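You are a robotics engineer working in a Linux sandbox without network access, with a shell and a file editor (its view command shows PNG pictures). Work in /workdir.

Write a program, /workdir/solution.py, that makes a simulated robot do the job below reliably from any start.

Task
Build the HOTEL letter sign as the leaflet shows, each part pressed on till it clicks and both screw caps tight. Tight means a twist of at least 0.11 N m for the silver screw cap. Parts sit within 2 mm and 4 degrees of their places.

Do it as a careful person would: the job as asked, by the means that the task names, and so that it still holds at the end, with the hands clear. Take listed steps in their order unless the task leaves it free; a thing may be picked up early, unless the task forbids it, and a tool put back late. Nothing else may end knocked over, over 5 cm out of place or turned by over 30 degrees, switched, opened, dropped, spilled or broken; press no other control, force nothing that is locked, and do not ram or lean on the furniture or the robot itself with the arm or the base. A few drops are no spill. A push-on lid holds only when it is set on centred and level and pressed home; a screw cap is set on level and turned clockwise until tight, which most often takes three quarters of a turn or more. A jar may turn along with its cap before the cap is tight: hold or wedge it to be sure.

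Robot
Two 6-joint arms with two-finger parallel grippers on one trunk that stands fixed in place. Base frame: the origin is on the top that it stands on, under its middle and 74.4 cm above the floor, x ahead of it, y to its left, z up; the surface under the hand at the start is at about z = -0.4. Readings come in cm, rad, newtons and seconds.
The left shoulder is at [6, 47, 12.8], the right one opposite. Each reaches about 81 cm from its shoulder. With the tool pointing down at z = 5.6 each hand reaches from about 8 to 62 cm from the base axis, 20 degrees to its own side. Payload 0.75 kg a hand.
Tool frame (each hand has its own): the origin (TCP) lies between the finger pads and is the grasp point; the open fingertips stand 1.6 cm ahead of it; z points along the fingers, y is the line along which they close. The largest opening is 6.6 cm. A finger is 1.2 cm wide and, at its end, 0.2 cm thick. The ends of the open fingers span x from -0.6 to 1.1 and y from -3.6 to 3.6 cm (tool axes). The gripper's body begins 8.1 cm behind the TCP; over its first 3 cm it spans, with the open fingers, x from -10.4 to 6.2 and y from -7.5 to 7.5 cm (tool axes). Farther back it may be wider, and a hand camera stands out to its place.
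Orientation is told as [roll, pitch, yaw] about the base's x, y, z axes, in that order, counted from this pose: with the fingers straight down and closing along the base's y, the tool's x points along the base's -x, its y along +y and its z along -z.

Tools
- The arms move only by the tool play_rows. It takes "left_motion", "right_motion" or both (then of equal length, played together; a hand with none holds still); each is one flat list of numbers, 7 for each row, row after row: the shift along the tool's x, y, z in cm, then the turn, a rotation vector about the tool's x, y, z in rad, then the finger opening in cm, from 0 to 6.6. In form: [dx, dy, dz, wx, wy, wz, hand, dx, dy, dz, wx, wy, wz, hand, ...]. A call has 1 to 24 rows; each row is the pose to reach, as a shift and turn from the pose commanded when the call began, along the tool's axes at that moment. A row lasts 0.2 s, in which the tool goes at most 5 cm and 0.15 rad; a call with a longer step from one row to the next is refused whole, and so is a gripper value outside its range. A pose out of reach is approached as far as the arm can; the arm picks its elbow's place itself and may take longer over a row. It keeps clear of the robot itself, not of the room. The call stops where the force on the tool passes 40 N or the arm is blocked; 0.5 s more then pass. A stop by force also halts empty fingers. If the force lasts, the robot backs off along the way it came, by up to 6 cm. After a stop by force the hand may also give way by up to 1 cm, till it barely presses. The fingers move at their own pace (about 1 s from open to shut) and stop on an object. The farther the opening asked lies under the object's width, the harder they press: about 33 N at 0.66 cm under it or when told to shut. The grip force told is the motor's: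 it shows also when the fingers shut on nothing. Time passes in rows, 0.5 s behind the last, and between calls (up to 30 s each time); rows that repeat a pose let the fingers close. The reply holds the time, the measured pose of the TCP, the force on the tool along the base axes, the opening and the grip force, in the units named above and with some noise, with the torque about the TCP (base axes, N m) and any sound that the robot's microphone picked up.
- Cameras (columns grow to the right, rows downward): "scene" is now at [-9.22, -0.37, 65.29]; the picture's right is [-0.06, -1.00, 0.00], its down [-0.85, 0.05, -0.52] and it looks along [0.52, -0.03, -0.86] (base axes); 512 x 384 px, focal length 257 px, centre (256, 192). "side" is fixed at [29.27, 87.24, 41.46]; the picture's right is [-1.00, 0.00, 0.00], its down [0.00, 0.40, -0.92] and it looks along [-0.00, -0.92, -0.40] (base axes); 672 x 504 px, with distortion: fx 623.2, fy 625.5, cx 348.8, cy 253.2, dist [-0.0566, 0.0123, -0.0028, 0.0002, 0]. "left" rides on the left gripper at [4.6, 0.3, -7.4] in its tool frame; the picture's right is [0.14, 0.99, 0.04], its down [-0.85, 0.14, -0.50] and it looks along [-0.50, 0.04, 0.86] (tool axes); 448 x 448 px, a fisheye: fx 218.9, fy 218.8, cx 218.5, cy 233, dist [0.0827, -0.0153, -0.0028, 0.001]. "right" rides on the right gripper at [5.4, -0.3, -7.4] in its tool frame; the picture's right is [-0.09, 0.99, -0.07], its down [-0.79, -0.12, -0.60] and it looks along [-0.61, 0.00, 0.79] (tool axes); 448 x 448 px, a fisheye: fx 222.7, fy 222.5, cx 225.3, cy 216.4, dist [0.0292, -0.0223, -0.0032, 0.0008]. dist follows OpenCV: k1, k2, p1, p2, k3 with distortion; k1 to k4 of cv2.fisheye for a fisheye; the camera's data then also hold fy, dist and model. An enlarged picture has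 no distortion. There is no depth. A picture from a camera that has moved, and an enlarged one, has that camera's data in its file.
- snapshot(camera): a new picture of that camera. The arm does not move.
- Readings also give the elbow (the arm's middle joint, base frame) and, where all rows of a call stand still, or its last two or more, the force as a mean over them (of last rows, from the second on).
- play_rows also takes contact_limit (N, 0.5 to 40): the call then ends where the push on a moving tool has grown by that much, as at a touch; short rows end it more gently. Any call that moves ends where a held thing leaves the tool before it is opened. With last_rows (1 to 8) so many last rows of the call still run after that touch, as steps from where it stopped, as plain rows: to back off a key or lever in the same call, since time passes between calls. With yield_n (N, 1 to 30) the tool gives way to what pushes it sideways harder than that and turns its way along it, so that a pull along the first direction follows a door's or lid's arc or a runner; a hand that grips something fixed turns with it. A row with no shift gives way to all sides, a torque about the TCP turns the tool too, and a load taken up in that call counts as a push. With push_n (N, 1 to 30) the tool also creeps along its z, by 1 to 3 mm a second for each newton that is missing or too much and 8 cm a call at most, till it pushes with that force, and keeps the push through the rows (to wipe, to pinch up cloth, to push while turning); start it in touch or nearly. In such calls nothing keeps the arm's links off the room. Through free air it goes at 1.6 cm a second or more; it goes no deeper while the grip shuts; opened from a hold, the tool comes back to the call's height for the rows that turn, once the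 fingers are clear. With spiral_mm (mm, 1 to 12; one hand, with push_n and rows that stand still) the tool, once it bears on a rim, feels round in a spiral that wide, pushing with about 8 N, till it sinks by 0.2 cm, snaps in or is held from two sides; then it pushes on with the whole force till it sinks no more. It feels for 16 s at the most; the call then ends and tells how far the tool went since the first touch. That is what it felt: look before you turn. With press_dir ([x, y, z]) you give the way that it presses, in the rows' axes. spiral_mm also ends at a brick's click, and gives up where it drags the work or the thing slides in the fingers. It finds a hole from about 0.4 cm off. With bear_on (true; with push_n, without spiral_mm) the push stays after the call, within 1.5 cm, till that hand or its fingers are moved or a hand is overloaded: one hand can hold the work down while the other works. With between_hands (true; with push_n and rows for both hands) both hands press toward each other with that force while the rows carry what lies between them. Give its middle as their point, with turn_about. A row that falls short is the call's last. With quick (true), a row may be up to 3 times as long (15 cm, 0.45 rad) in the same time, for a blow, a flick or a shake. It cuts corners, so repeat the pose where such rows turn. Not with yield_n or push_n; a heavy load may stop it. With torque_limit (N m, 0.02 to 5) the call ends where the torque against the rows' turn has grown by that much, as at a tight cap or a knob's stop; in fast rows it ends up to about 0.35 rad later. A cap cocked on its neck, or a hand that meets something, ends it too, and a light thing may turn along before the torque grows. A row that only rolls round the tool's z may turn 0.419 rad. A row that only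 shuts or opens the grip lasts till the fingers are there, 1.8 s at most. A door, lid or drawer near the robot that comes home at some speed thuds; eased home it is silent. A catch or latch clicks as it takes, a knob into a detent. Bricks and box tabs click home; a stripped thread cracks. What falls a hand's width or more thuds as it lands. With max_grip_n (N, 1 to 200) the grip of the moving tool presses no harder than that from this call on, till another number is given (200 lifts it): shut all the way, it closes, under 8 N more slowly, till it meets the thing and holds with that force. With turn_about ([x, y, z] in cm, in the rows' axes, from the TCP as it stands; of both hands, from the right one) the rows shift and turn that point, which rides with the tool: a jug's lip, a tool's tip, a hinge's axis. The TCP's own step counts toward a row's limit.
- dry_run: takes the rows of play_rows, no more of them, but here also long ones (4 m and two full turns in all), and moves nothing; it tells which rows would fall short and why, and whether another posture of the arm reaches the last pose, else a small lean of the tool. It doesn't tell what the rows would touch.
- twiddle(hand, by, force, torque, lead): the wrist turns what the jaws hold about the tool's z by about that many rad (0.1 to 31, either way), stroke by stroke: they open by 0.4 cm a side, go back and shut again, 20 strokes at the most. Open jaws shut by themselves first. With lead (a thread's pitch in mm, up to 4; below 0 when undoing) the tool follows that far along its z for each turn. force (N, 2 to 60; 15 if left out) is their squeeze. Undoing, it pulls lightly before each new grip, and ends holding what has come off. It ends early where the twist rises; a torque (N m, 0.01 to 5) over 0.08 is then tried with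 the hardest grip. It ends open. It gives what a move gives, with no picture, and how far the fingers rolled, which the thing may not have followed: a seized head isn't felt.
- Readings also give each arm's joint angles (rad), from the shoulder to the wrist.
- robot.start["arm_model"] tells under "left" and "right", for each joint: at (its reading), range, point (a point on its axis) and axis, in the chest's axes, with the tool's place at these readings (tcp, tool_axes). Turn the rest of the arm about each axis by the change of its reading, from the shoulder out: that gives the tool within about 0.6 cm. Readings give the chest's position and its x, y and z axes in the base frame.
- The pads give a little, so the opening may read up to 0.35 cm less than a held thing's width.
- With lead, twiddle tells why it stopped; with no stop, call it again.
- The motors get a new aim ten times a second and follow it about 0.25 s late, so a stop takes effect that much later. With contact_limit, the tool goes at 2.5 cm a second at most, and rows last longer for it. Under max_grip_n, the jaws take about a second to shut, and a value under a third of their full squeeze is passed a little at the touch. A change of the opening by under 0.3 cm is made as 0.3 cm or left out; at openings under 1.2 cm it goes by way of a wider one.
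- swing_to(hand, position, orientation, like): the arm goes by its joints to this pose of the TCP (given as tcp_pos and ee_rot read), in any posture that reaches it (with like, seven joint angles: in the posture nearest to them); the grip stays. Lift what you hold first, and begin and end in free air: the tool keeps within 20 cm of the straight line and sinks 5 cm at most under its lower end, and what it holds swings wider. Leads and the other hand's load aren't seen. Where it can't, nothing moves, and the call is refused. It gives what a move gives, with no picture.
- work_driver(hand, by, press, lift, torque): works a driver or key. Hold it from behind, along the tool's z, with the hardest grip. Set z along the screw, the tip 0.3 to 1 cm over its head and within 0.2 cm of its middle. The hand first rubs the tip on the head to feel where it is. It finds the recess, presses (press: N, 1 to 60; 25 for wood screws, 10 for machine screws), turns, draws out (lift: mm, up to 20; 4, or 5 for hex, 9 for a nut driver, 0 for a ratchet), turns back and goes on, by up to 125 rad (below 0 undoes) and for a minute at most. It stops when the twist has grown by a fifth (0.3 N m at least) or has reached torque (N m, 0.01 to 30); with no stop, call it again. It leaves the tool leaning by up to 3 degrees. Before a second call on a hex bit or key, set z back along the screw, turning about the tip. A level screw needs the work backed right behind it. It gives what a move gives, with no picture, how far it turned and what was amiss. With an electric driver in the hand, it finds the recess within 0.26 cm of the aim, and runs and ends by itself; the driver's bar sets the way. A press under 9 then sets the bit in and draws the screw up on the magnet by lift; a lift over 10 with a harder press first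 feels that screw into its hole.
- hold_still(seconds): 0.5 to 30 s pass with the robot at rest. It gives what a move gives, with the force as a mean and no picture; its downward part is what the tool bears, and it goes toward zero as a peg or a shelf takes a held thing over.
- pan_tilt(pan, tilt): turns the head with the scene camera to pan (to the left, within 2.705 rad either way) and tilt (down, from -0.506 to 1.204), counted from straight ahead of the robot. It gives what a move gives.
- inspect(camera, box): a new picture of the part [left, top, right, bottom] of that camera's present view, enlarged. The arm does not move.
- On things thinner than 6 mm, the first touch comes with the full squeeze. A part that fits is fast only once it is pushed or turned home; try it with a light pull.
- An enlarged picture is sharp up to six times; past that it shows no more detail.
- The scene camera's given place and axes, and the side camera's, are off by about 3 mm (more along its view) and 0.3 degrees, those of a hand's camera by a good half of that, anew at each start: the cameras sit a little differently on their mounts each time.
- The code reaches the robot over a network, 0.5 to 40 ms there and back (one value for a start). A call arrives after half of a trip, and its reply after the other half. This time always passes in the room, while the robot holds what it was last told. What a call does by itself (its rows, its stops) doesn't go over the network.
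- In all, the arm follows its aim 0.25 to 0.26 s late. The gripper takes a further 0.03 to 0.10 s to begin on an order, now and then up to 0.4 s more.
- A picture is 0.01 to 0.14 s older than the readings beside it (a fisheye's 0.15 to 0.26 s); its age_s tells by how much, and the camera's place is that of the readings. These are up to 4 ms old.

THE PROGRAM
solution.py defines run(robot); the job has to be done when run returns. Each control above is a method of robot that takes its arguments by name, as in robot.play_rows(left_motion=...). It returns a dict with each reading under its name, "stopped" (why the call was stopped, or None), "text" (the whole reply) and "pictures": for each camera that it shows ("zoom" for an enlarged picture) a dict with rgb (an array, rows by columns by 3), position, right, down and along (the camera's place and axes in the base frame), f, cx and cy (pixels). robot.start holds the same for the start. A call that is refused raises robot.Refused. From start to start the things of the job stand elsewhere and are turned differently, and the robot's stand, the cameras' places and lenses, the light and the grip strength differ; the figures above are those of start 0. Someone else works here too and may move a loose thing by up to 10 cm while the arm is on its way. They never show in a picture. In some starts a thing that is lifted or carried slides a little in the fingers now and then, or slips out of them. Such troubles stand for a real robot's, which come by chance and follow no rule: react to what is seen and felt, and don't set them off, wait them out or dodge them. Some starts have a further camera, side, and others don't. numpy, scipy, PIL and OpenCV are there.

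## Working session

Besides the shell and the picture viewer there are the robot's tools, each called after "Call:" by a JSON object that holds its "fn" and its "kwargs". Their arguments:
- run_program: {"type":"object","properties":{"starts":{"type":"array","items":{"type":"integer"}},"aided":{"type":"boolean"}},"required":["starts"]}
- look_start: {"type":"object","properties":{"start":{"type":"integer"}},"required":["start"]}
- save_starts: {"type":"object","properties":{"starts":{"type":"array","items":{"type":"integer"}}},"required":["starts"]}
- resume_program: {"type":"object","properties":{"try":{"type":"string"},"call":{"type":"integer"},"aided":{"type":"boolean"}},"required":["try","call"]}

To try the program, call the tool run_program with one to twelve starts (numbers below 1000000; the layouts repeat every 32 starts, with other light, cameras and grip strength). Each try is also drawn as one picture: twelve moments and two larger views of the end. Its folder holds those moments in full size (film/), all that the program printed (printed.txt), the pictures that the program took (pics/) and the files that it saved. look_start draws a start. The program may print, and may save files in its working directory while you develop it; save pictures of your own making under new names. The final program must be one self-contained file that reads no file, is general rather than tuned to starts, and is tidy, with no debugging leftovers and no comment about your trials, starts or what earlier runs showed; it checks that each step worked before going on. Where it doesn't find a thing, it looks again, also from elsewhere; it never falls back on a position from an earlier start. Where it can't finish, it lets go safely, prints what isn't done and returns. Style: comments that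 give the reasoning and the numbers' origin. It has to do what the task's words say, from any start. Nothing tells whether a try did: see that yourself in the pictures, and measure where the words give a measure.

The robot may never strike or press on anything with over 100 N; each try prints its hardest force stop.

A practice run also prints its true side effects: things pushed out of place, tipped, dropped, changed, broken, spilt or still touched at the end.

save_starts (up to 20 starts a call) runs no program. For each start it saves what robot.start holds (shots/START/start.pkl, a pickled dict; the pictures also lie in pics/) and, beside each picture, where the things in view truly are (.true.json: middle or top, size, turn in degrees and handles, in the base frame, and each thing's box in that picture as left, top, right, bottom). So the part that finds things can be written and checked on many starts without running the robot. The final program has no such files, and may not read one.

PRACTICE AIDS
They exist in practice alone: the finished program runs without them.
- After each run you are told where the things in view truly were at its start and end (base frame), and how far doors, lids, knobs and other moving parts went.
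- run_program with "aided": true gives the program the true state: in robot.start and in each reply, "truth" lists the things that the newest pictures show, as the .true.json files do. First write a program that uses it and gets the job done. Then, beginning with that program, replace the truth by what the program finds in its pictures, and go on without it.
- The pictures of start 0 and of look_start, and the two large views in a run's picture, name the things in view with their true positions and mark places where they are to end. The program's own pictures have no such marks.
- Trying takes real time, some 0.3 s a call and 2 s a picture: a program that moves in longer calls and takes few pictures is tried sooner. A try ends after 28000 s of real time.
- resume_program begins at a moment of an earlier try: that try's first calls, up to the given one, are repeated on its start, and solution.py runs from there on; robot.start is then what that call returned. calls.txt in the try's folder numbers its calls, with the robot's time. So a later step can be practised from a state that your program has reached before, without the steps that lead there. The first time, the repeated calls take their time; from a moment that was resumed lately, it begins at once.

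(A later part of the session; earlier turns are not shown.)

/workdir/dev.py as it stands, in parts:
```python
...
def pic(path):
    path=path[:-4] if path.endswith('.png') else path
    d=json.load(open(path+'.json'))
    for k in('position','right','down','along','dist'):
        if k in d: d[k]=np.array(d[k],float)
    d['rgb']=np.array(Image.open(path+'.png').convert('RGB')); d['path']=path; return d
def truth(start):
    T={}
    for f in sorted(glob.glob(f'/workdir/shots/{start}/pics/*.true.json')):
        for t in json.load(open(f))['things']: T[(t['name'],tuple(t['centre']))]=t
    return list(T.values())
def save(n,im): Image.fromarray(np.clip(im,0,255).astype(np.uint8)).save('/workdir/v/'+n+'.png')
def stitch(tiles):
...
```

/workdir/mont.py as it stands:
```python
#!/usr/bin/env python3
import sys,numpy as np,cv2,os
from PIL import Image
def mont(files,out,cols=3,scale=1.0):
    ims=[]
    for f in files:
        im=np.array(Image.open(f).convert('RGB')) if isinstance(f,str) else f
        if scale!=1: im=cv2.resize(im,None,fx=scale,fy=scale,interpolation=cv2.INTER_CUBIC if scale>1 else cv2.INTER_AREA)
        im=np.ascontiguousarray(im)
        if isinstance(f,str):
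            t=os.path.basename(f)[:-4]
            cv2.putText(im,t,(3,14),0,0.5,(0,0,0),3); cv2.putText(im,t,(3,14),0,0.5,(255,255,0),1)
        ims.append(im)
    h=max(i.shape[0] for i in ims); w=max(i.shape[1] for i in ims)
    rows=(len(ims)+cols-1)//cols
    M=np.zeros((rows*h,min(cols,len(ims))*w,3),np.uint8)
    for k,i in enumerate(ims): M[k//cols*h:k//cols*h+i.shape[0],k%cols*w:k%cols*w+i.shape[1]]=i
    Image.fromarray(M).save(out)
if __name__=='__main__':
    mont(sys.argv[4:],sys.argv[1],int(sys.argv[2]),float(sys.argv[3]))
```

View /workdir/v/a.png

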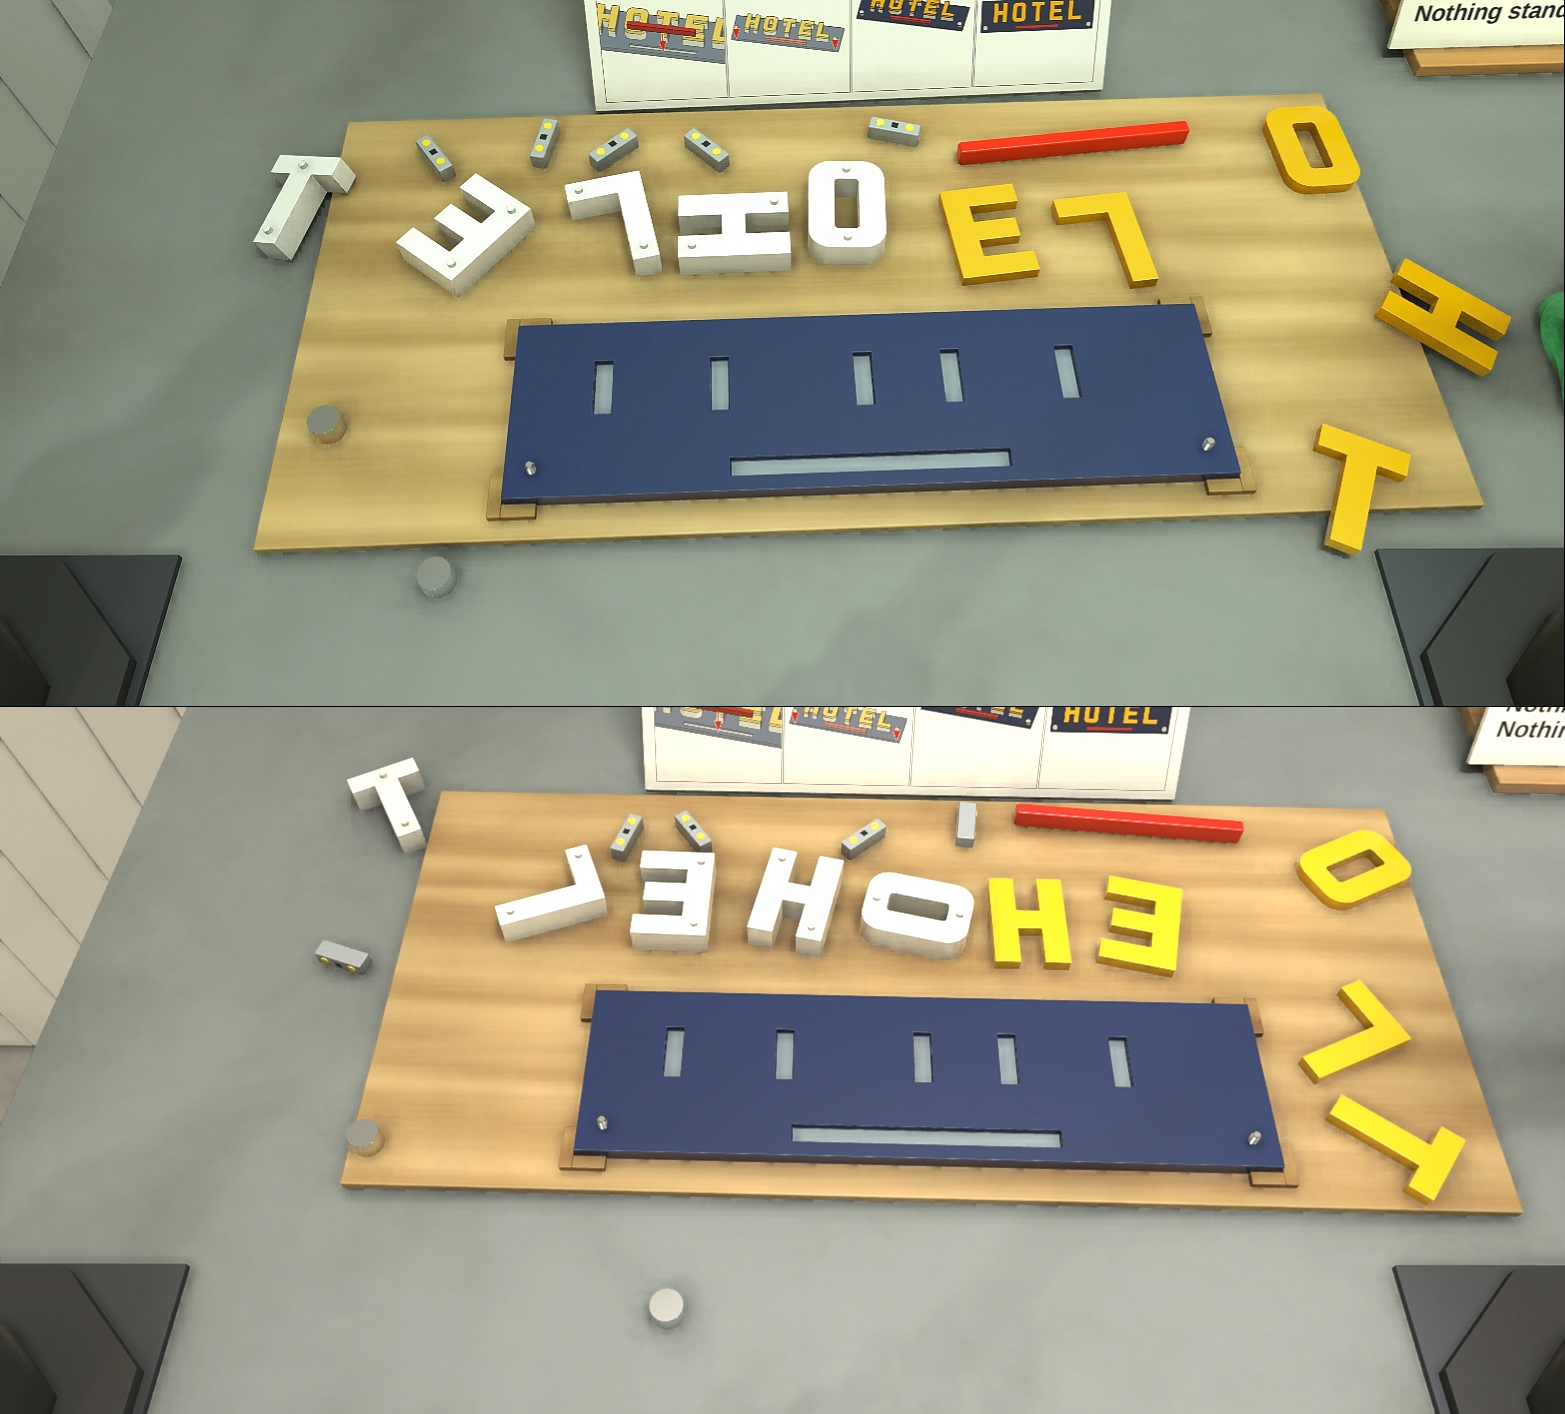

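View /workdir/v/b.png

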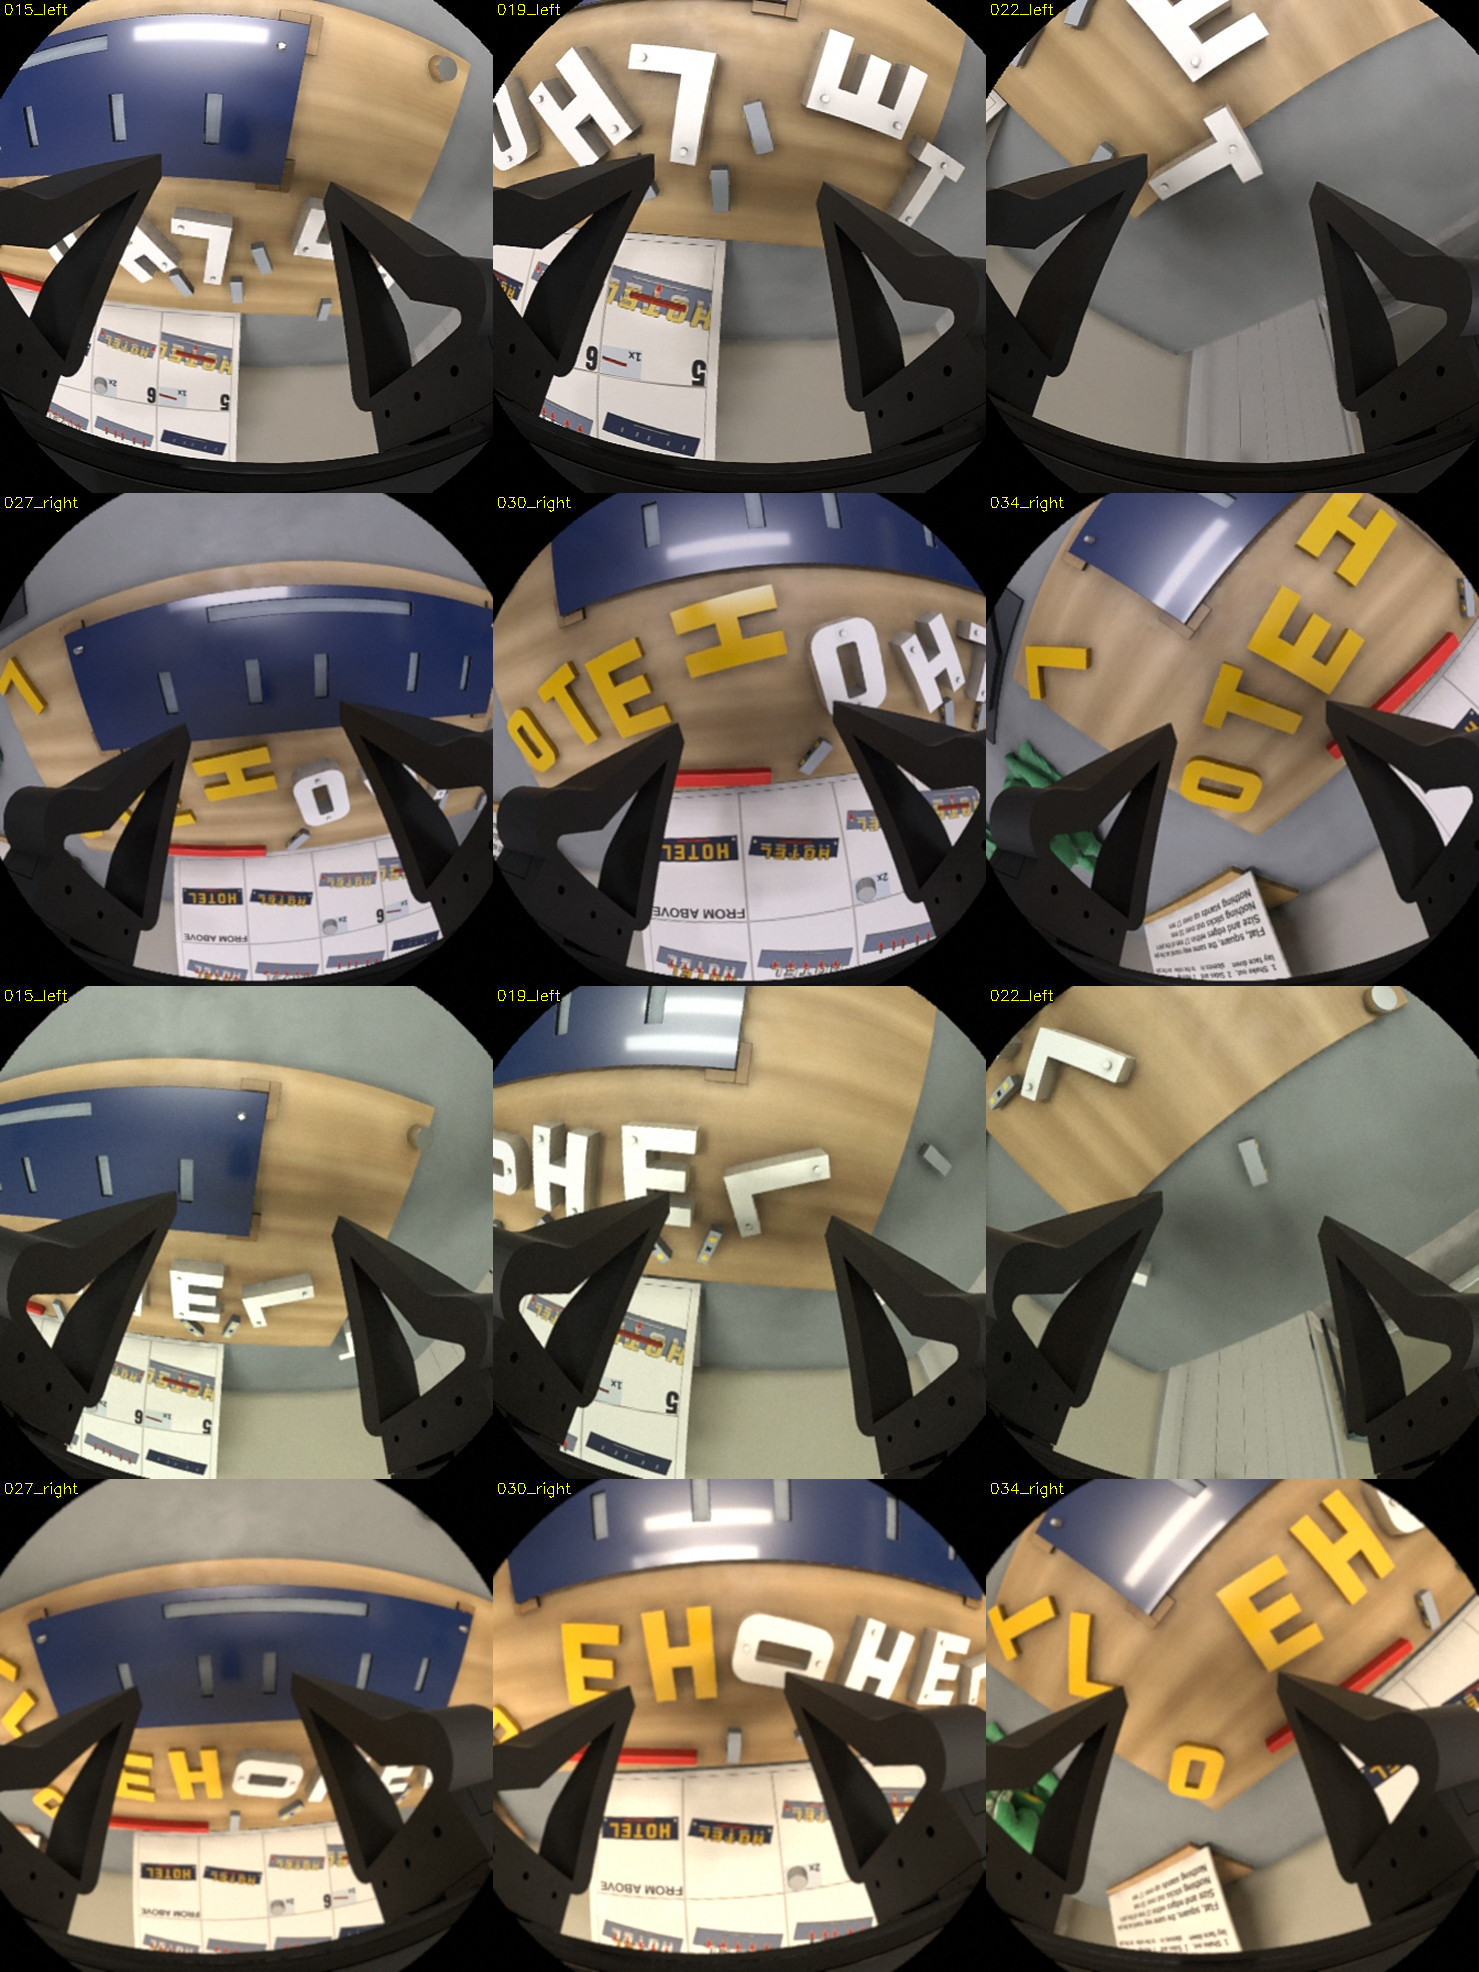

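```bash
cd /workdir; cat > t1.py <<'EOF'
from dev import *
def rect(p,c,yaw,z,w,h,res):
    u,v=np.meshgrid((np.arange(int(w*res))+.5)/res-w/2,h/2-(np.arange(int(h*res))+.5)/res)
    a=np.radians(yaw); P=np.stack([c[0]+u*np.cos(a)-v*np.sin(a),c[1]+u*np.sin(a)+v*np.cos(a),u*0+z],-1)
    C=(P-p['position'])@np.array([p['right'],p['down'],p['along']]).T
    im=cv2.remap(p['rgb'],(C[...,0]/C[...,2]*p['f']+p['cx']-.5).astype('f4'),(C[...,1]/C[...,2]*p['f']+p['cy']-.5).astype('f4'),cv2.INTER_CUBIC)
    return im
def grid(im,w,h,res):
    for x in range(-int(w/2),int(w/2)+1):
        for y in range(-int(h/2),int(h/2)+1):
            cv2.circle(im,(int((x+w/2)*res),int((h/2-y)*res)),1 if x or y else 3,(255,0,0),-1)
    return im
p=stitch([pic(f) for f in sorted(glob.glob('runs/004_start0/pics/*zoom.png'))])
ims=[]
for t in truth(0):
    if 'block' in t['name']:
        ims.append(grid(rect(p,t['centre'],t['yaw'],t['foot_top_z'][1]-0.45,7.5,10,40),7.5,10,40))
save('a',np.hstack(ims))
for s in (0,1,2,3,7,11,17,30):
    p=stitch([pic(f) for f in sorted(glob.glob(f'runs/004_start{s}/pics/*zoom.png'))])
    T=truth(s); bar=[t for t in T if 'bar' in t['name']][0]; k=17.1/bar['size'][0]
    z=bar['foot_top_z'][0]+1.0
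    im=rect(p,[28,0],-90,z,100,60,20).astype(float)
    m=((im[...,2]>im[...,0]*1.25)&(im[...,2]>im[...,1]*1.15)).astype('u1')
    cs,h=cv2.findContours(m,cv2.RETR_CCOMP,cv2.CHAIN_APPROX_NONE)
    i=np.argmax([cv2.contourArea(c) for c in cs]); (cx,cy),(w,hh),a=cv2.minAreaRect(cs[i])
    if w<hh: w,hh,a=hh,w,a-90
    ca,sa=np.cos(np.radians(a)),np.sin(np.radians(a))
    out=[]
    for j,c in enumerate(cs):
        if h[0][j][3]==i and cv2.contourArea(c)>80:
            (x,y),d,_=cv2.minAreaRect(c); x-=cx;y-=cy
            out.append(np.round(np.array([x*ca+y*sa,x*sa-y*ca,min(d),max(d)])/20*k,2).tolist())
    print(s,np.round([28+30-cy/20,50-cx/20,w/20*k,hh/20*k,a],2),sorted(out))
EOF
python3 t1.py
```

```text
0 [23.99 -3.09 44.83 12.47 -4.9 ] [[-20.85, -4.2, 0.71, 0.99], [-16.64, 1.23, 1.27, 3.77], [-9.23, 1.26, 1.29, 3.8], [-0.04, 1.27, 1.22, 3.81], [-0.0, -4.63, 1.22, 17.21], [5.63, 1.28, 1.26, 3.8], [13.12, 1.28, 1.31, 3.77], [20.94, -4.13, 0.71, 1.1]]
1 [27.75 -6.57 44.99 12.61 -1.05] [[-20.87, -4.16, 0.69, 1.04], [-16.66, 1.24, 1.19, 3.66], [-9.23, 1.25, 1.16, 3.67], [-0.02, 1.28, 1.14, 3.66], [-0.01, -4.68, 1.11, 17.12], [5.65, 1.28, 1.17, 3.67], [13.11, 1.29, 1.12, 3.68], [21.0, -4.11, 0.7, 1.15]]
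2 [30.18 -5.52 44.73 12.33 -2.49] [[-20.84, -4.06, 0.8, 1.06], [-16.65, 1.28, 1.31, 3.77], [-9.2, 1.28, 1.26, 3.75], [-0.01, -4.62, 1.19, 17.2], [-0.0, 1.27, 1.29, 3.77], [5.66, 1.27, 1.32, 3.75], [13.09, 1.27, 1.28, 3.75], [20.9, -4.06, 0.72, 1.25]]
3 [27.24  0.35 44.54 12.31  1.91] [[-20.77, -4.16, 0.74, 1.1], [-16.58, 1.31, 1.4, 4.02], [-9.18, 1.26, 1.41, 3.93], [-0.05, 1.34, 1.36, 4.15], [-0.02, -4.58, 1.51, 17.36], [5.63, 1.33, 1.39, 4.14], [13.06, 1.32, 1.43, 4.17], [20.72, -4.21, 0.74, 1.13]]
7 [28.06 -1.67 44.68 12.34 -1.81] [[-20.81, -4.15, 0.77, 1.12], [-16.6, 1.23, 1.36, 3.84], [-9.18, 1.25, 1.36, 3.84], [0.01, 1.24, 1.34, 3.88], [0.06, -4.59, 1.36, 17.28], [5.69, 1.26, 1.39, 3.87], [13.09, 1.25, 1.38, 3.85], [20.87, -4.1, 0.74, 1.23]]
11 [29.18 -9.12 44.5  12.31  1.62] [[-20.69, -4.12, 0.79, 1.04], [-16.54, 1.24, 1.25, 3.71], [-9.19, 1.23, 1.26, 3.64], [-0.05, 1.22, 1.26, 3.71], [-0.04, -4.63, 1.16, 17.1], [5.59, 1.22, 1.29, 3.71], [12.98, 1.22, 1.24, 3.72], [20.76, -4.11, 0.68, 1.22]]
17 [26.97 -5.29 44.37 12.41 -2.09] [[-20.62, -4.11, 0.68, 1.03], [-16.44, 1.22, 1.19, 3.67], [-9.15, 1.23, 1.26, 3.69], [-0.06, 1.25, 1.19, 3.69], [-0.04, -4.59, 1.14, 16.98], [5.55, 1.27, 1.22, 3.69], [12.95, 1.27, 1.27, 3.69], [20.69, -4.04, 0.69, 1.11]]
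30 [27.19 -5.99 44.59 12.63 -5.86] [[-20.69, -4.13, 0.65, 0.99], [-16.53, 1.24, 1.12, 3.58], [-9.18, 1.27, 1.12, 3.59], [-0.08, 1.29, 1.14, 3.58], [-0.06, -4.57, 1.03, 16.97], [5.56, 1.31, 1.1, 3.59], [12.95, 1.33, 1.03, 3.6], [20.84, -4.0, 0.68, 1.09]]
```

View /workdir/v/a.png

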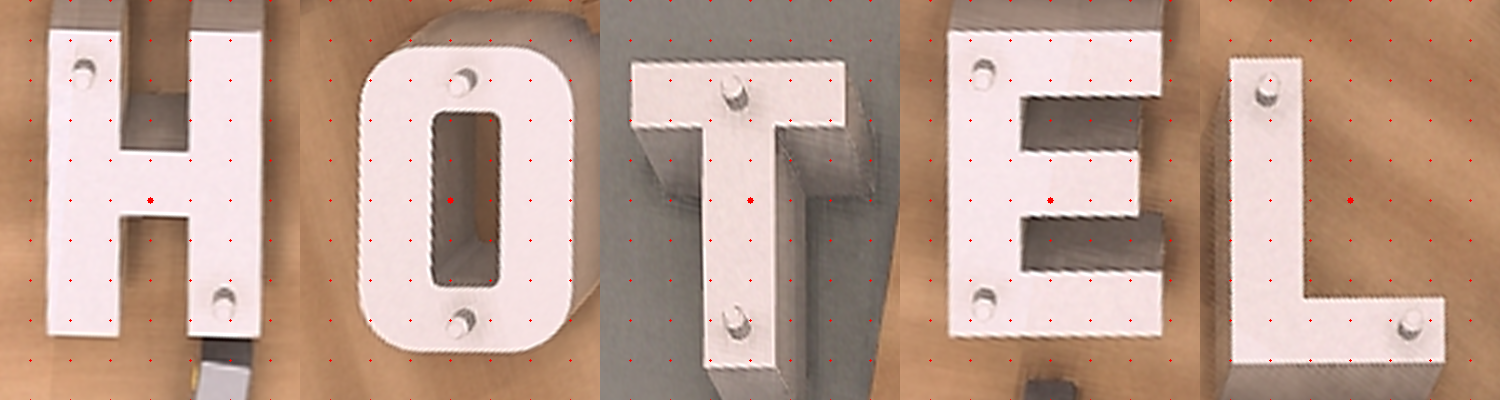

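```bash
cd /workdir
cat > solution.py <<'EOF'
import numpy as np, time, pickle
from scipy.spatial.transform import Rotation as Ro
def run(robot):
    log=[]; t0=time.time()
    def call(n,**k):
        t=time.time(); r=getattr(robot,n)(**k)
        q={a:b for a,b in r.items() if a not in('pictures',)}
        q['pictures']={c:{a:b for a,b in p.items() if a!='rgb'} for c,p in r.get('pictures',{}).items()}
        log.append((n,k,q,time.time()-t)); return r
    call('swing_to',hand='right',position=[25,-47,26],orientation=[0,0,0])
    call('swing_to',hand='left',position=[25,47,26],orientation=[0,0,0])
    call('pan_tilt',pan=0,tilt=1.0)
    p=call('snapshot',camera='scene')['pictures']['scene']
    R=np.array([p['right'],p['down'],p['along']])
    def px(P):
        c=(np.array(P,float)-p['position'])@R.T; return c[:,:2]/c[:,2:]*p['f']+[p['cx'],p['cy']]
    z=min(6,1150/p['f']); w,h=512/z,384/z
    u=px([[62,56,3],[62,-52,3],[8,36,0],[8,-36,0],[25,50,0],[25,-50,0]])
    lo,hi=u.min(0),u.max(0)
    nx,ny=int(np.ceil((hi[0]-lo[0])/w)),int(np.ceil((hi[1]-lo[1])/h))
    for y in np.linspace(lo[1],hi[1]-h,ny):
        for x in np.linspace(lo[0],hi[0]-w,nx):
            call('inspect',camera='scene',box=[x,y,x+w,y+h])
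    D=np.diag([-1.,1,-1]); rng=np.random.default_rng(1)
    for hand,s in(('left',1),('right',-1)):
        call('swing_to',hand=hand,position=[28,12*s,14],orientation=[0,0,0])
        st={'p':np.array([28,12*s,14.]),'R':D}
        def go(p,e,g=6.6,n=None):
            R=Ro.from_euler('xyz',e).as_matrix()@D
            d=st['R'].T@(np.array(p)-st['p']); w=Ro.from_matrix(st['R'].T@R).as_rotvec()
            n=n or min(22,int(max(np.linalg.norm(d)/3,np.linalg.norm(w)/.14))+2)
            rows=[[*(d*min(1,(i+1)/n)),*(w*min(1,(i+1)/n)),g] for i in range(n+2)]
            r=call('play_rows',**{hand+'_motion':np.ravel(rows).tolist()})
            log[-1][2]['cmd']=(np.array(p),np.array(e))
            st['p'],st['R']=np.array(p,float),R
        yaw=0
        for i in range(22):
            yaw=np.clip(yaw+rng.uniform(-1.2,1.2),-2,1.7) if i>5 else 0
            tl=0.3 if i>14 else 0
            go([rng.uniform(22,36),s*rng.uniform(-10,18)-3,rng.uniform(8,15)],[rng.uniform(-tl,tl),rng.uniform(-tl,tl),yaw*s],[6.6,6.6,3,1.2,0,6.6][i] if i<6 else 6.6)
            call('snapshot',camera=hand)
        go([28,-3,10],[0,0,0]); call('snapshot',camera=hand); call('inspect',camera=hand,box=[130,80,330,280])
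        for ax in range(3):
            p=np.array([28,-3,10.])
            for d in (.1,.1,.1,.1,.1,.1,-.1,-.1,-.1,-.1,-.1,-.1,-.1,-.1,-.1,-.1):
                p=p.copy(); p[ax]+=d*1.5; go(p,[0,0,0],n=1)
                if len(log)%4==0: call('snapshot',camera=hand)
        for i in range(3): call('hold_still',seconds=3)
        call('inspect',camera='side',box=[250,60,520,300])
        go([28,-3,10],[0,0,-1.57*s]);call('inspect',camera='side',box=[250,60,520,300])
        call('swing_to',hand=hand,position=[25,47*s,26],orientation=[0,0,0])
    pickle.dump(log,open('log.pkl','wb'))
    print(round(time.time()-t0))
EOF
```

```text
(no output)
```

Call:
{"fn": "run_program", "kwargs": {"starts": [0,5,8,24]}}

```text
start 0: the program ran to its end; ended at 254 s after 249 calls; force stops 0; side effects: none; picture: runs/005_start0/film.png
truly, at the start (base frame, cm): grey light module middle [46.6, 34.3, 1.0], turned -18.0 degrees; grey light module middle [42.9, 20.0, 1.1], turned -127.0 degrees; grey light module middle [44.8, 12.8, 1.0], turned 153.0 degrees; grey light module middle [44.3, 6.9, 1.0], turned -95.0 degrees; grey light module middle [45.4, -1.7, 1.0], turned -111.0 degrees; white letter h block middle [38.3, -3.4, 1.7], turned 92.0 degrees; white letter o block middle [32.5, 23.4, 1.7], turned 166.0 degrees; white letter t block middle [37.3, 38.5, 0.8], turned -76.0 degrees; white letter e block middle [36.1, 5.5, 1.7], turned 102.0 degrees; white letter l block middle [36.2, 14.1, 1.7], turned -54.0 degrees; yellow letter h face middle [37.9, -42.2, 0.5], turned -175.0 degrees; yellow letter o face middle [38.3, -11.6, 0.9], turned -89.0 degrees; yellow letter t face middle [24.0, -34.4, 0.9], turned -59.0 degrees; yellow letter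 e face middle [28.6, -42.5, 0.5], turned 111.0 degrees; yellow letter l face middle [42.5, -21.4, 0.9], turned 94.0 degrees; red light bar middle [48.6, -16.6, 1.2], turned 91.0 degrees
truly, at the end (base frame, cm): grey light module middle [46.6, 34.3, 1.0], turned -18.0 degrees; grey light module middle [42.9, 20.0, 1.1], turned -127.0 degrees; grey light module middle [44.8, 12.8, 1.0], turned 153.0 degrees; grey light module middle [44.3, 6.9, 1.0], turned -95.0 degrees; grey light module middle [45.4, -1.7, 1.0], turned -111.0 degrees; white letter h block middle [38.3, -3.4, 1.7], turned 92.0 degrees; white letter o block middle [32.5, 23.4, 1.7], turned 166.0 degrees; white letter t block middle [37.3, 38.5, 0.8], turned -76.0 degrees; white letter e block middle [36.1, 5.5, 1.7], turned 102.0 degrees; white letter l block middle [36.2, 14.1, 1.7], turned -54.0 degrees; yellow letter h face middle [37.9, -42.2, 0.5], turned -175.0 degrees; yellow letter o face middle [38.3, -11.6, 0.9], turned -89.0 degrees; yellow letter t face middle [24.0, -34.4, 0.9], turned -59.0 degrees; yellow letter e face middle [28.6, -42.5, 0.5], turned 111.0 degrees; yellow letter l face middle [42.5, -21.4, 0.9], turned 94.0 degrees; red light bar middle [48.6, -16.6, 1.2], turned 91.0 degrees
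177

start 5: the program ran to its end; ended at 254 s after 249 calls; force stops 0; side effects: none; picture: runs/005_start5/film.png
truly, at the start (base frame, cm): grey light module middle [41.1, 40.1, 1.0], turned -3.0 degrees; grey light module middle [50.9, 22.9, 1.1], turned 132.0 degrees; grey light module middle [45.4, 18.5, 1.0], turned -173.0 degrees; grey light module middle [48.8, 13.2, 1.1], turned 64.0 degrees; grey light module middle [51.1, -0.1, 1.0], turned -85.0 degrees; white letter h block middle [40.7, 10.7, 1.7], turned 112.0 degrees; white letter o block middle [42.3, 3.8, 1.7], turned -69.0 degrees; white letter t block middle [35.1, 39.7, 1.7], turned 93.0 degrees; white letter e block middle [38.0, 28.5, 1.7], turned 109.0 degrees; white letter l block middle [40.2, 19.1, 1.7], turned -57.0 degrees; yellow letter h face middle [46.2, -36.0, 0.9], turned -2.0 degrees; yellow letter o face middle [43.3, -4.1, 0.9], turned 120.0 degrees; yellow letter t face middle [29.1, -33.3, 0.9], turned 141.0 degrees; yellow letter e face middle [43.2, -14.7, 0.9], turned 114.0 degrees; yellow letter l face middle [44.0, -22.5, 0.9], turned 51.0 degrees; red light bar middle [50.3, -12.5, 1.2], turned 94.0 degrees
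truly, at the end (base frame, cm): grey light module middle [41.1, 40.1, 1.0], turned -3.0 degrees; grey light module middle [50.9, 22.9, 1.1], turned 132.0 degrees; grey light module middle [45.4, 18.5, 1.0], turned -173.0 degrees; grey light module middle [48.8, 13.2, 1.1], turned 64.0 degrees; grey light module middle [51.1, -0.1, 1.0], turned -85.0 degrees; white letter h block middle [40.7, 10.7, 1.7], turned 112.0 degrees; white letter o block middle [42.3, 3.8, 1.7], turned -69.0 degrees; white letter t block middle [35.1, 39.7, 1.7], turned 93.0 degrees; white letter e block middle [38.0, 28.5, 1.7], turned 109.0 degrees; white letter l block middle [40.2, 19.1, 1.7], turned -57.0 degrees; yellow letter h face middle [46.2, -36.0, 0.9], turned -2.0 degrees; yellow letter o face middle [43.3, -4.1, 0.9], turned 120.0 degrees; yellow letter t face middle [29.1, -33.3, 0.9], turned 141.0 degrees; yellow letter e face middle [43.2, -14.7, 0.9], turned 114.0 degrees; yellow letter l face middle [44.0, -22.5, 0.9], turned 51.0 degrees; red light bar middle [50.3, -12.5, 1.2], turned 94.0 degrees
173

start 8: the program ran to its end; ended at 255 s after 249 calls; force stops 0; side effects: none; picture: runs/005_start8/film.png
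truly, at the start (base frame, cm): grey light module middle [58.2, 50.6, 1.6], turned 43.0 degrees; grey light module middle [56.0, 38.7, 1.6], turned 99.0 degrees; grey light module middle [54.3, 32.8, 1.6], turned -95.0 degrees; grey light module middle [55.4, 20.1, 1.6], turned -6.0 degrees; grey light module middle [50.2, 17.9, 1.6], turned -146.0 degrees; white letter h block middle [44.1, 26.5, 2.2], turned -97.0 degrees; white letter o block middle [42.5, 17.9, 2.2], turned -139.0 degrees; white letter t block middle [41.6, 52.9, 2.2], turned 137.0 degrees; white letter e block middle [44.3, 43.1, 2.2], turned -104.0 degrees; white letter l block middle [46.1, 35.2, 2.2], turned 89.0 degrees; yellow letter h face middle [43.8, 8.8, 1.4], turned 81.0 degrees; yellow letter o face middle [40.9, 0.5, 1.4], turned 61.0 degrees; yellow letter t face middle [34.5, -17.6, 1.4], turned -23.0 degrees; yellow letter e face middle [20.5, -14.2, 1.4], turned 134.0 degrees; yellow letter l face middle [40.1, -7.1, 1.4], turned -97.0 degrees; red light bar middle [51.4, 1.4, 1.7], turned 83.0 degrees
truly, at the end (base frame, cm): grey light module middle [58.2, 50.6, 1.6], turned 43.0 degrees; grey light module middle [56.0, 38.7, 1.6], turned 99.0 degrees; grey light module middle [54.3, 32.8, 1.6], turned -95.0 degrees; grey light module middle [55.4, 20.1, 1.6], turned -6.0 degrees; grey light module middle [50.2, 17.9, 1.6], turned -146.0 degrees; white letter h block middle [44.1, 26.5, 2.2], turned -97.0 degrees; white letter o block middle [42.5, 17.9, 2.2], turned -139.0 degrees; white letter t block middle [41.6, 52.9, 2.2], turned 137.0 degrees; white letter e block middle [44.3, 43.1, 2.2], turned -104.0 degrees; white letter l block middle [46.1, 35.2, 2.2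], turned 89.0 degrees; yellow letter h face middle [43.8, 8.8, 1.4], turned 81.0 degrees; yellow letter o face middle [40.9, 0.5, 1.4], turned 61.0 degrees; yellow letter t face middle [34.5, -17.6, 1.4], turned -23.0 degrees; yellow letter e face middle [20.5, -14.2, 1.4], turned 134.0 degrees; yellow letter l face middle [40.1, -7.1, 1.4], turned -97.0 degrees; red light bar middle [51.4, 1.4, 1.7], turned 83.0 degrees
178

start 24: the program ran to its end; ended at 262 s after 249 calls; force stops 0; side effects: none; picture: runs/005_start24/film.png
truly, at the start (base frame, cm): grey light module middle [51.0, 22.0, 0.6], turned -68.0 degrees; grey light module middle [51.1, 18.6, 0.6], turned 116.0 degrees; grey light module middle [49.0, 11.2, 0.6], turned -151.0 degrees; grey light module middle [51.7, 4.8, 0.6], turned 167.0 degrees; grey light module middle [51.1, -3.4, 0.6], turned 177.0 degrees; white letter h block middle [42.4, 20.2, 1.2], turned 95.0 degrees; white letter o block middle [36.6, 31.2, 1.2], turned -116.0 degrees; white letter t block middle [42.9, -5.0, 1.2], turned -77.0 degrees; white letter e block middle [44.3, 4.0, 1.2], turned -111.0 degrees; white letter l block middle [42.3, 12.3, 1.2], turned 103.0 degrees; yellow letter h face middle [46.8, -38.6, 0.4], turned 145.0 degrees; yellow letter o face middle [42.4, -13.1, 0.4], turned -105.0 degrees; yellow letter t face middle [44.9, -19.7, 0.4], turned 94.0 degrees; yellow letter e face middle [35.5, -43.4, 0.0], turned 89.0 degrees; yellow letter l face middle [32.6, -33.2, 0.4], turned -73.0 degrees; red light bar middle [51.8, -19.7, 0.5], turned 98.0 degrees
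truly, at the end (base frame, cm): grey light module middle [51.0, 22.0, 0.6], turned -68.0 degrees; grey light module middle [51.1, 18.6, 0.6], turned 116.0 degrees; grey light module middle [49.0, 11.2, 0.6], turned -151.0 degrees; grey light module middle [51.7, 4.8, 0.6], turned 167.0 degrees; grey light module middle [51.1, -3.4, 0.6], turned 177.0 degrees; white letter h block middle [42.4, 20.2, 1.2], turned 95.0 degrees; white letter o block middle [36.6, 31.2, 1.2], turned -116.0 degrees; white letter t block middle [42.9, -5.0, 1.2], turned -77.0 degrees; white letter e block middle [44.3, 4.0, 1.2], turned -111.0 degrees; white letter l block middle [42.3, 12.3, 1.2], turned 103.0 degrees; yellow letter h face middle [46.8, -38.6, 0.4], turned 145.0 degrees; yellow letter o face middle [42.4, -13.1, 0.4], turned -105.0 degrees; yellow letter t face middle [44.9, -19.7, 0.4], turned 94.0 degrees; yellow letter e face middle [35.5, -43.4, 0.0], turned 89.0 degrees; yellow letter l face middle [32.6, -33.2, 0.4], turned -73.0 degrees; red light bar middle [51.8, -19.7, 0.5], turned 98.0 degrees
179
```

```bash
cd /workdir; cat > t2.py <<'EOF'
from dev import *
import matplotlib; matplotlib.use('Agg'); import matplotlib.pyplot as plt
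EOF
python3 t2.py; python3 -c "
from dev import *
L=pickle.load(open('runs/005_start0/log.pkl','rb'))
k=0
for n,a,q,t in L:
    if 'left_motion' in a:
        k+=1
        if k<23 and k%3==0: print(q['cmd'][0],q['cmd'][1],np.array(q['left_tcp_pos'])-q['cmd'][0],np.array(q['left_ee_rot'])-q['cmd'][1],q['left_mean force'])
        elif k>=23 and (k<40 or k>55): print(q['cmd'][0]-[28,-3,10],np.array(q['left_tcp_pos'])-[28,-3,10],q['left_ee_rot'],q['left_mean force'])
    if n=='hold_still' and k<100: print(q['left_tcp_pos'],q['left_ee_rot'],q['left_mean force'])
    if 'right_motion' in a: break
"; ls runs/005_start0/pics/*zoom.png | tail -6;  ./mont.py v/a.png 2 1 $(ls runs/005_start0/pics/*zoom.png | tail -5 | head -2)
```

```text
[32.549  2.068 10.308] [0. 0. 0.] [-0.039  0.572 -1.068] [ 0.024  0.016 -0.002] [-2.8, 4.59, -0.56]
[32.147  2.154  9.938] [0. 0. 0.] [ 0.903  3.476 -1.998] [0.03  0.021 0.   ] [2.9, -5.01, -0.14]
[25.641 10.517 11.566] [ 0.     0.    -0.843] [ 0.769  3.313 -1.176] [ 0.003  0.028 -0.012] [1.48, -3.15, -0.42]
[22.099  5.08  13.039] [ 0.  0. -2.] [ 1.221  4.12  -0.929] [-0.021  0.016 -0.002] [-1.27, 3.34, -0.66]
[34.397  5.49   9.719] [ 0.     0.    -0.268] [ 0.633  3.6   -0.939] [ 0.018  0.019 -0.011] [-2.91, 3.63, -0.39]
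[30.864 -2.348 13.077] [ 0.092 -0.041  0.04 ] [ 0.806  3.498 -1.287] [ 0.023  0.011 -0.002] [-3.52, 5.96, -1.21]
[23.801 -2.465 10.946] [ 0.099 -0.026  1.7  ] [ 0.919  3.745 -1.166] [ 0.006 -0.021 -0.002] [-2.38, 4.79, -0.62]
[0 0 0] [ 1.19  3.89 -1.08] [0.026, 0.012, 0.007] [-2.16, 5.0, -0.66]
[0.15 0.   0.  ] [ 1.2   3.87 -1.14] [0.026, 0.012, 0.005] [-2.29, 4.66, -0.34]
[0.3 0.  0. ] [ 1.31  3.66 -1.13] [0.025, 0.012, 0.002] [-3.06, 5.16, -0.89]
[0.45 0.   0.  ] [ 1.31  3.66 -1.13] [0.025, 0.012, 0.0] [-3.04, 5.38, -0.39]
[0.6 0.  0. ] [ 1.35  3.65 -1.13] [0.025, 0.012, -0.003] [-2.76, 4.67, -0.69]
[0.75 0.   0.  ] [ 1.49  3.67 -1.15] [0.025, 0.012, -0.003] [-3.09, 5.14, -1.0]
[0.9 0.  0. ] [ 1.71  3.72 -1.14] [0.023, 0.01, -0.003] [-1.55, 3.28, -0.09]
[0.75 0.   0.  ] [ 1.71  3.72 -1.14] [0.023, 0.01, -0.003] [-2.19, 3.49, -0.46]
[0.6 0.  0. ] [ 1.71  3.72 -1.14] [0.023, 0.01, -0.003] [-0.84, 1.09, 0.4]
[0.45 0.   0.  ] [ 1.76  3.64 -1.15] [0.019, 0.009, -0.004] [1.02, -1.83, 0.9]
[0.3 0.  0. ] [ 1.7   3.74 -1.35] [0.021, 0.01, -0.002] [1.97, -2.4, 0.61]
[0.15 0.   0.  ] [ 1.49  3.69 -1.4 ] [0.023, 0.011, -0.002] [1.23, -1.94, 0.33]
[0. 0. 0.] [ 1.4   3.71 -1.49] [0.025, 0.012, 0.0] [2.05, -3.39, 0.54]
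[-0.15  0.    0.  ] [ 1.27  3.66 -1.5 ] [0.025, 0.012, -0.002] [1.69, -2.79, 0.68]
[-0.3  0.   0. ] [ 1.16  3.72 -1.71] [0.028, 0.014, 0.0] [1.98, -3.69, 0.54]
[-0.45  0.    0.  ] [ 1.01  3.72 -1.82] [0.029, 0.014, -0.002] [2.38, -4.31, 0.32]
[-0.6  0.   0. ] [ 0.98  3.77 -1.95] [0.031, 0.015, 0.0] [2.51, -5.06, -0.34]
[0.   0.   0.15] [ 1.14  3.55 -1.34] [0.028, 0.014, 0.0] [2.04, -3.87, 0.64]
[0.  0.  0.3] [ 1.1   3.67 -1.53] [0.032, 0.016, 0.0] [2.53, -5.08, 0.14]
[0.   0.   0.45] [ 1.1   3.67 -1.53] [0.032, 0.016, 0.0] [2.35, -4.54, -0.52]
[0.  0.  0.6] [ 1.04  3.79 -1.53] [0.039, 0.019, 0.0] [0.35, -0.53, -1.11]
[0.   0.   0.75] [ 1.02  3.83 -1.53] [0.04, 0.019, 0.0] [0.49, -0.4, -1.58]
[0.  0.  0.9] [ 1.02  3.81 -1.35] [0.042, 0.019, 0.0] [-0.76, 1.01, -1.76]
[0.   0.   0.75] [ 1.02  3.81 -1.34] [0.04, 0.019, 0.0] [-0.57, 1.4, -1.63]
[0.  0.  0.6] [ 1.09  3.71 -1.33] [0.035, 0.018, 0.0] [1.23, -2.6, -0.24]
[0.   0.   0.45] [ 1.13  3.59 -1.35] [0.031, 0.014, 0.0] [1.92, -4.48, 0.04]
[0.  0.  0.3] [ 1.15  3.56 -1.37] [0.029, 0.014, 0.0] [1.83, -4.06, 0.53]
[0.   0.   0.15] [ 1.14  3.56 -1.52] [0.028, 0.014, 0.0] [1.79, -4.4, 0.8]
[0. 0. 0.] [ 1.09  3.67 -1.83] [0.029, 0.014, 0.0] [2.15, -5.06, 0.15]
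[ 0.    0.   -0.15] [ 1.1   3.66 -1.83] [0.029, 0.014, 0.0] [1.84, -2.73, 0.0]
[ 0.   0.  -0.3] [ 1.11  3.64 -1.83] [0.028, 0.014, 0.0] [0.67, -1.94, 0.43]
[ 0.    0.   -0.45] [ 1.17  3.52 -1.82] [0.023, 0.01, -0.002] [1.84, -3.22, 0.88]
[ 0.   0.  -0.6] [ 1.16  3.51 -1.9 ] [0.023, 0.01, -0.002] [0.62, -1.76, 0.57]
[29.16, 0.51, 8.1] [0.023, 0.01, -0.002] [0.62, -1.23, 0.59]
[29.16, 0.51, 8.1] [0.023, 0.01, -0.002] [0.76, -1.2, 0.52]
[29.16, 0.51, 8.1] [0.023, 0.01, -0.002] [0.59, -1.3, 0.63]
[0 0 0] [ 1.07  3.84 -2.  ] [-0.014, 0.037, -1.56] [0.76, -1.83, -0.63]
runs/005_start0/pics/067_zoom.png
runs/005_start0/pics/145_zoom.png
runs/005_start0/pics/148_zoom.png
runs/005_start0/pics/203_zoom.png
runs/005_start0/pics/277_zoom.png
runs/005_start0/pics/279_zoom.pngTraceback (most recent call last):
  File "/workdir/t2.py", line 2, in <module>
    import matplotlib; matplotlib.use('Agg'); import matplotlib.pyplot as plt
    ^^^^^^^^^^^^^^^^^
ModuleNotFoundError: No module named 'matplotlib'
```

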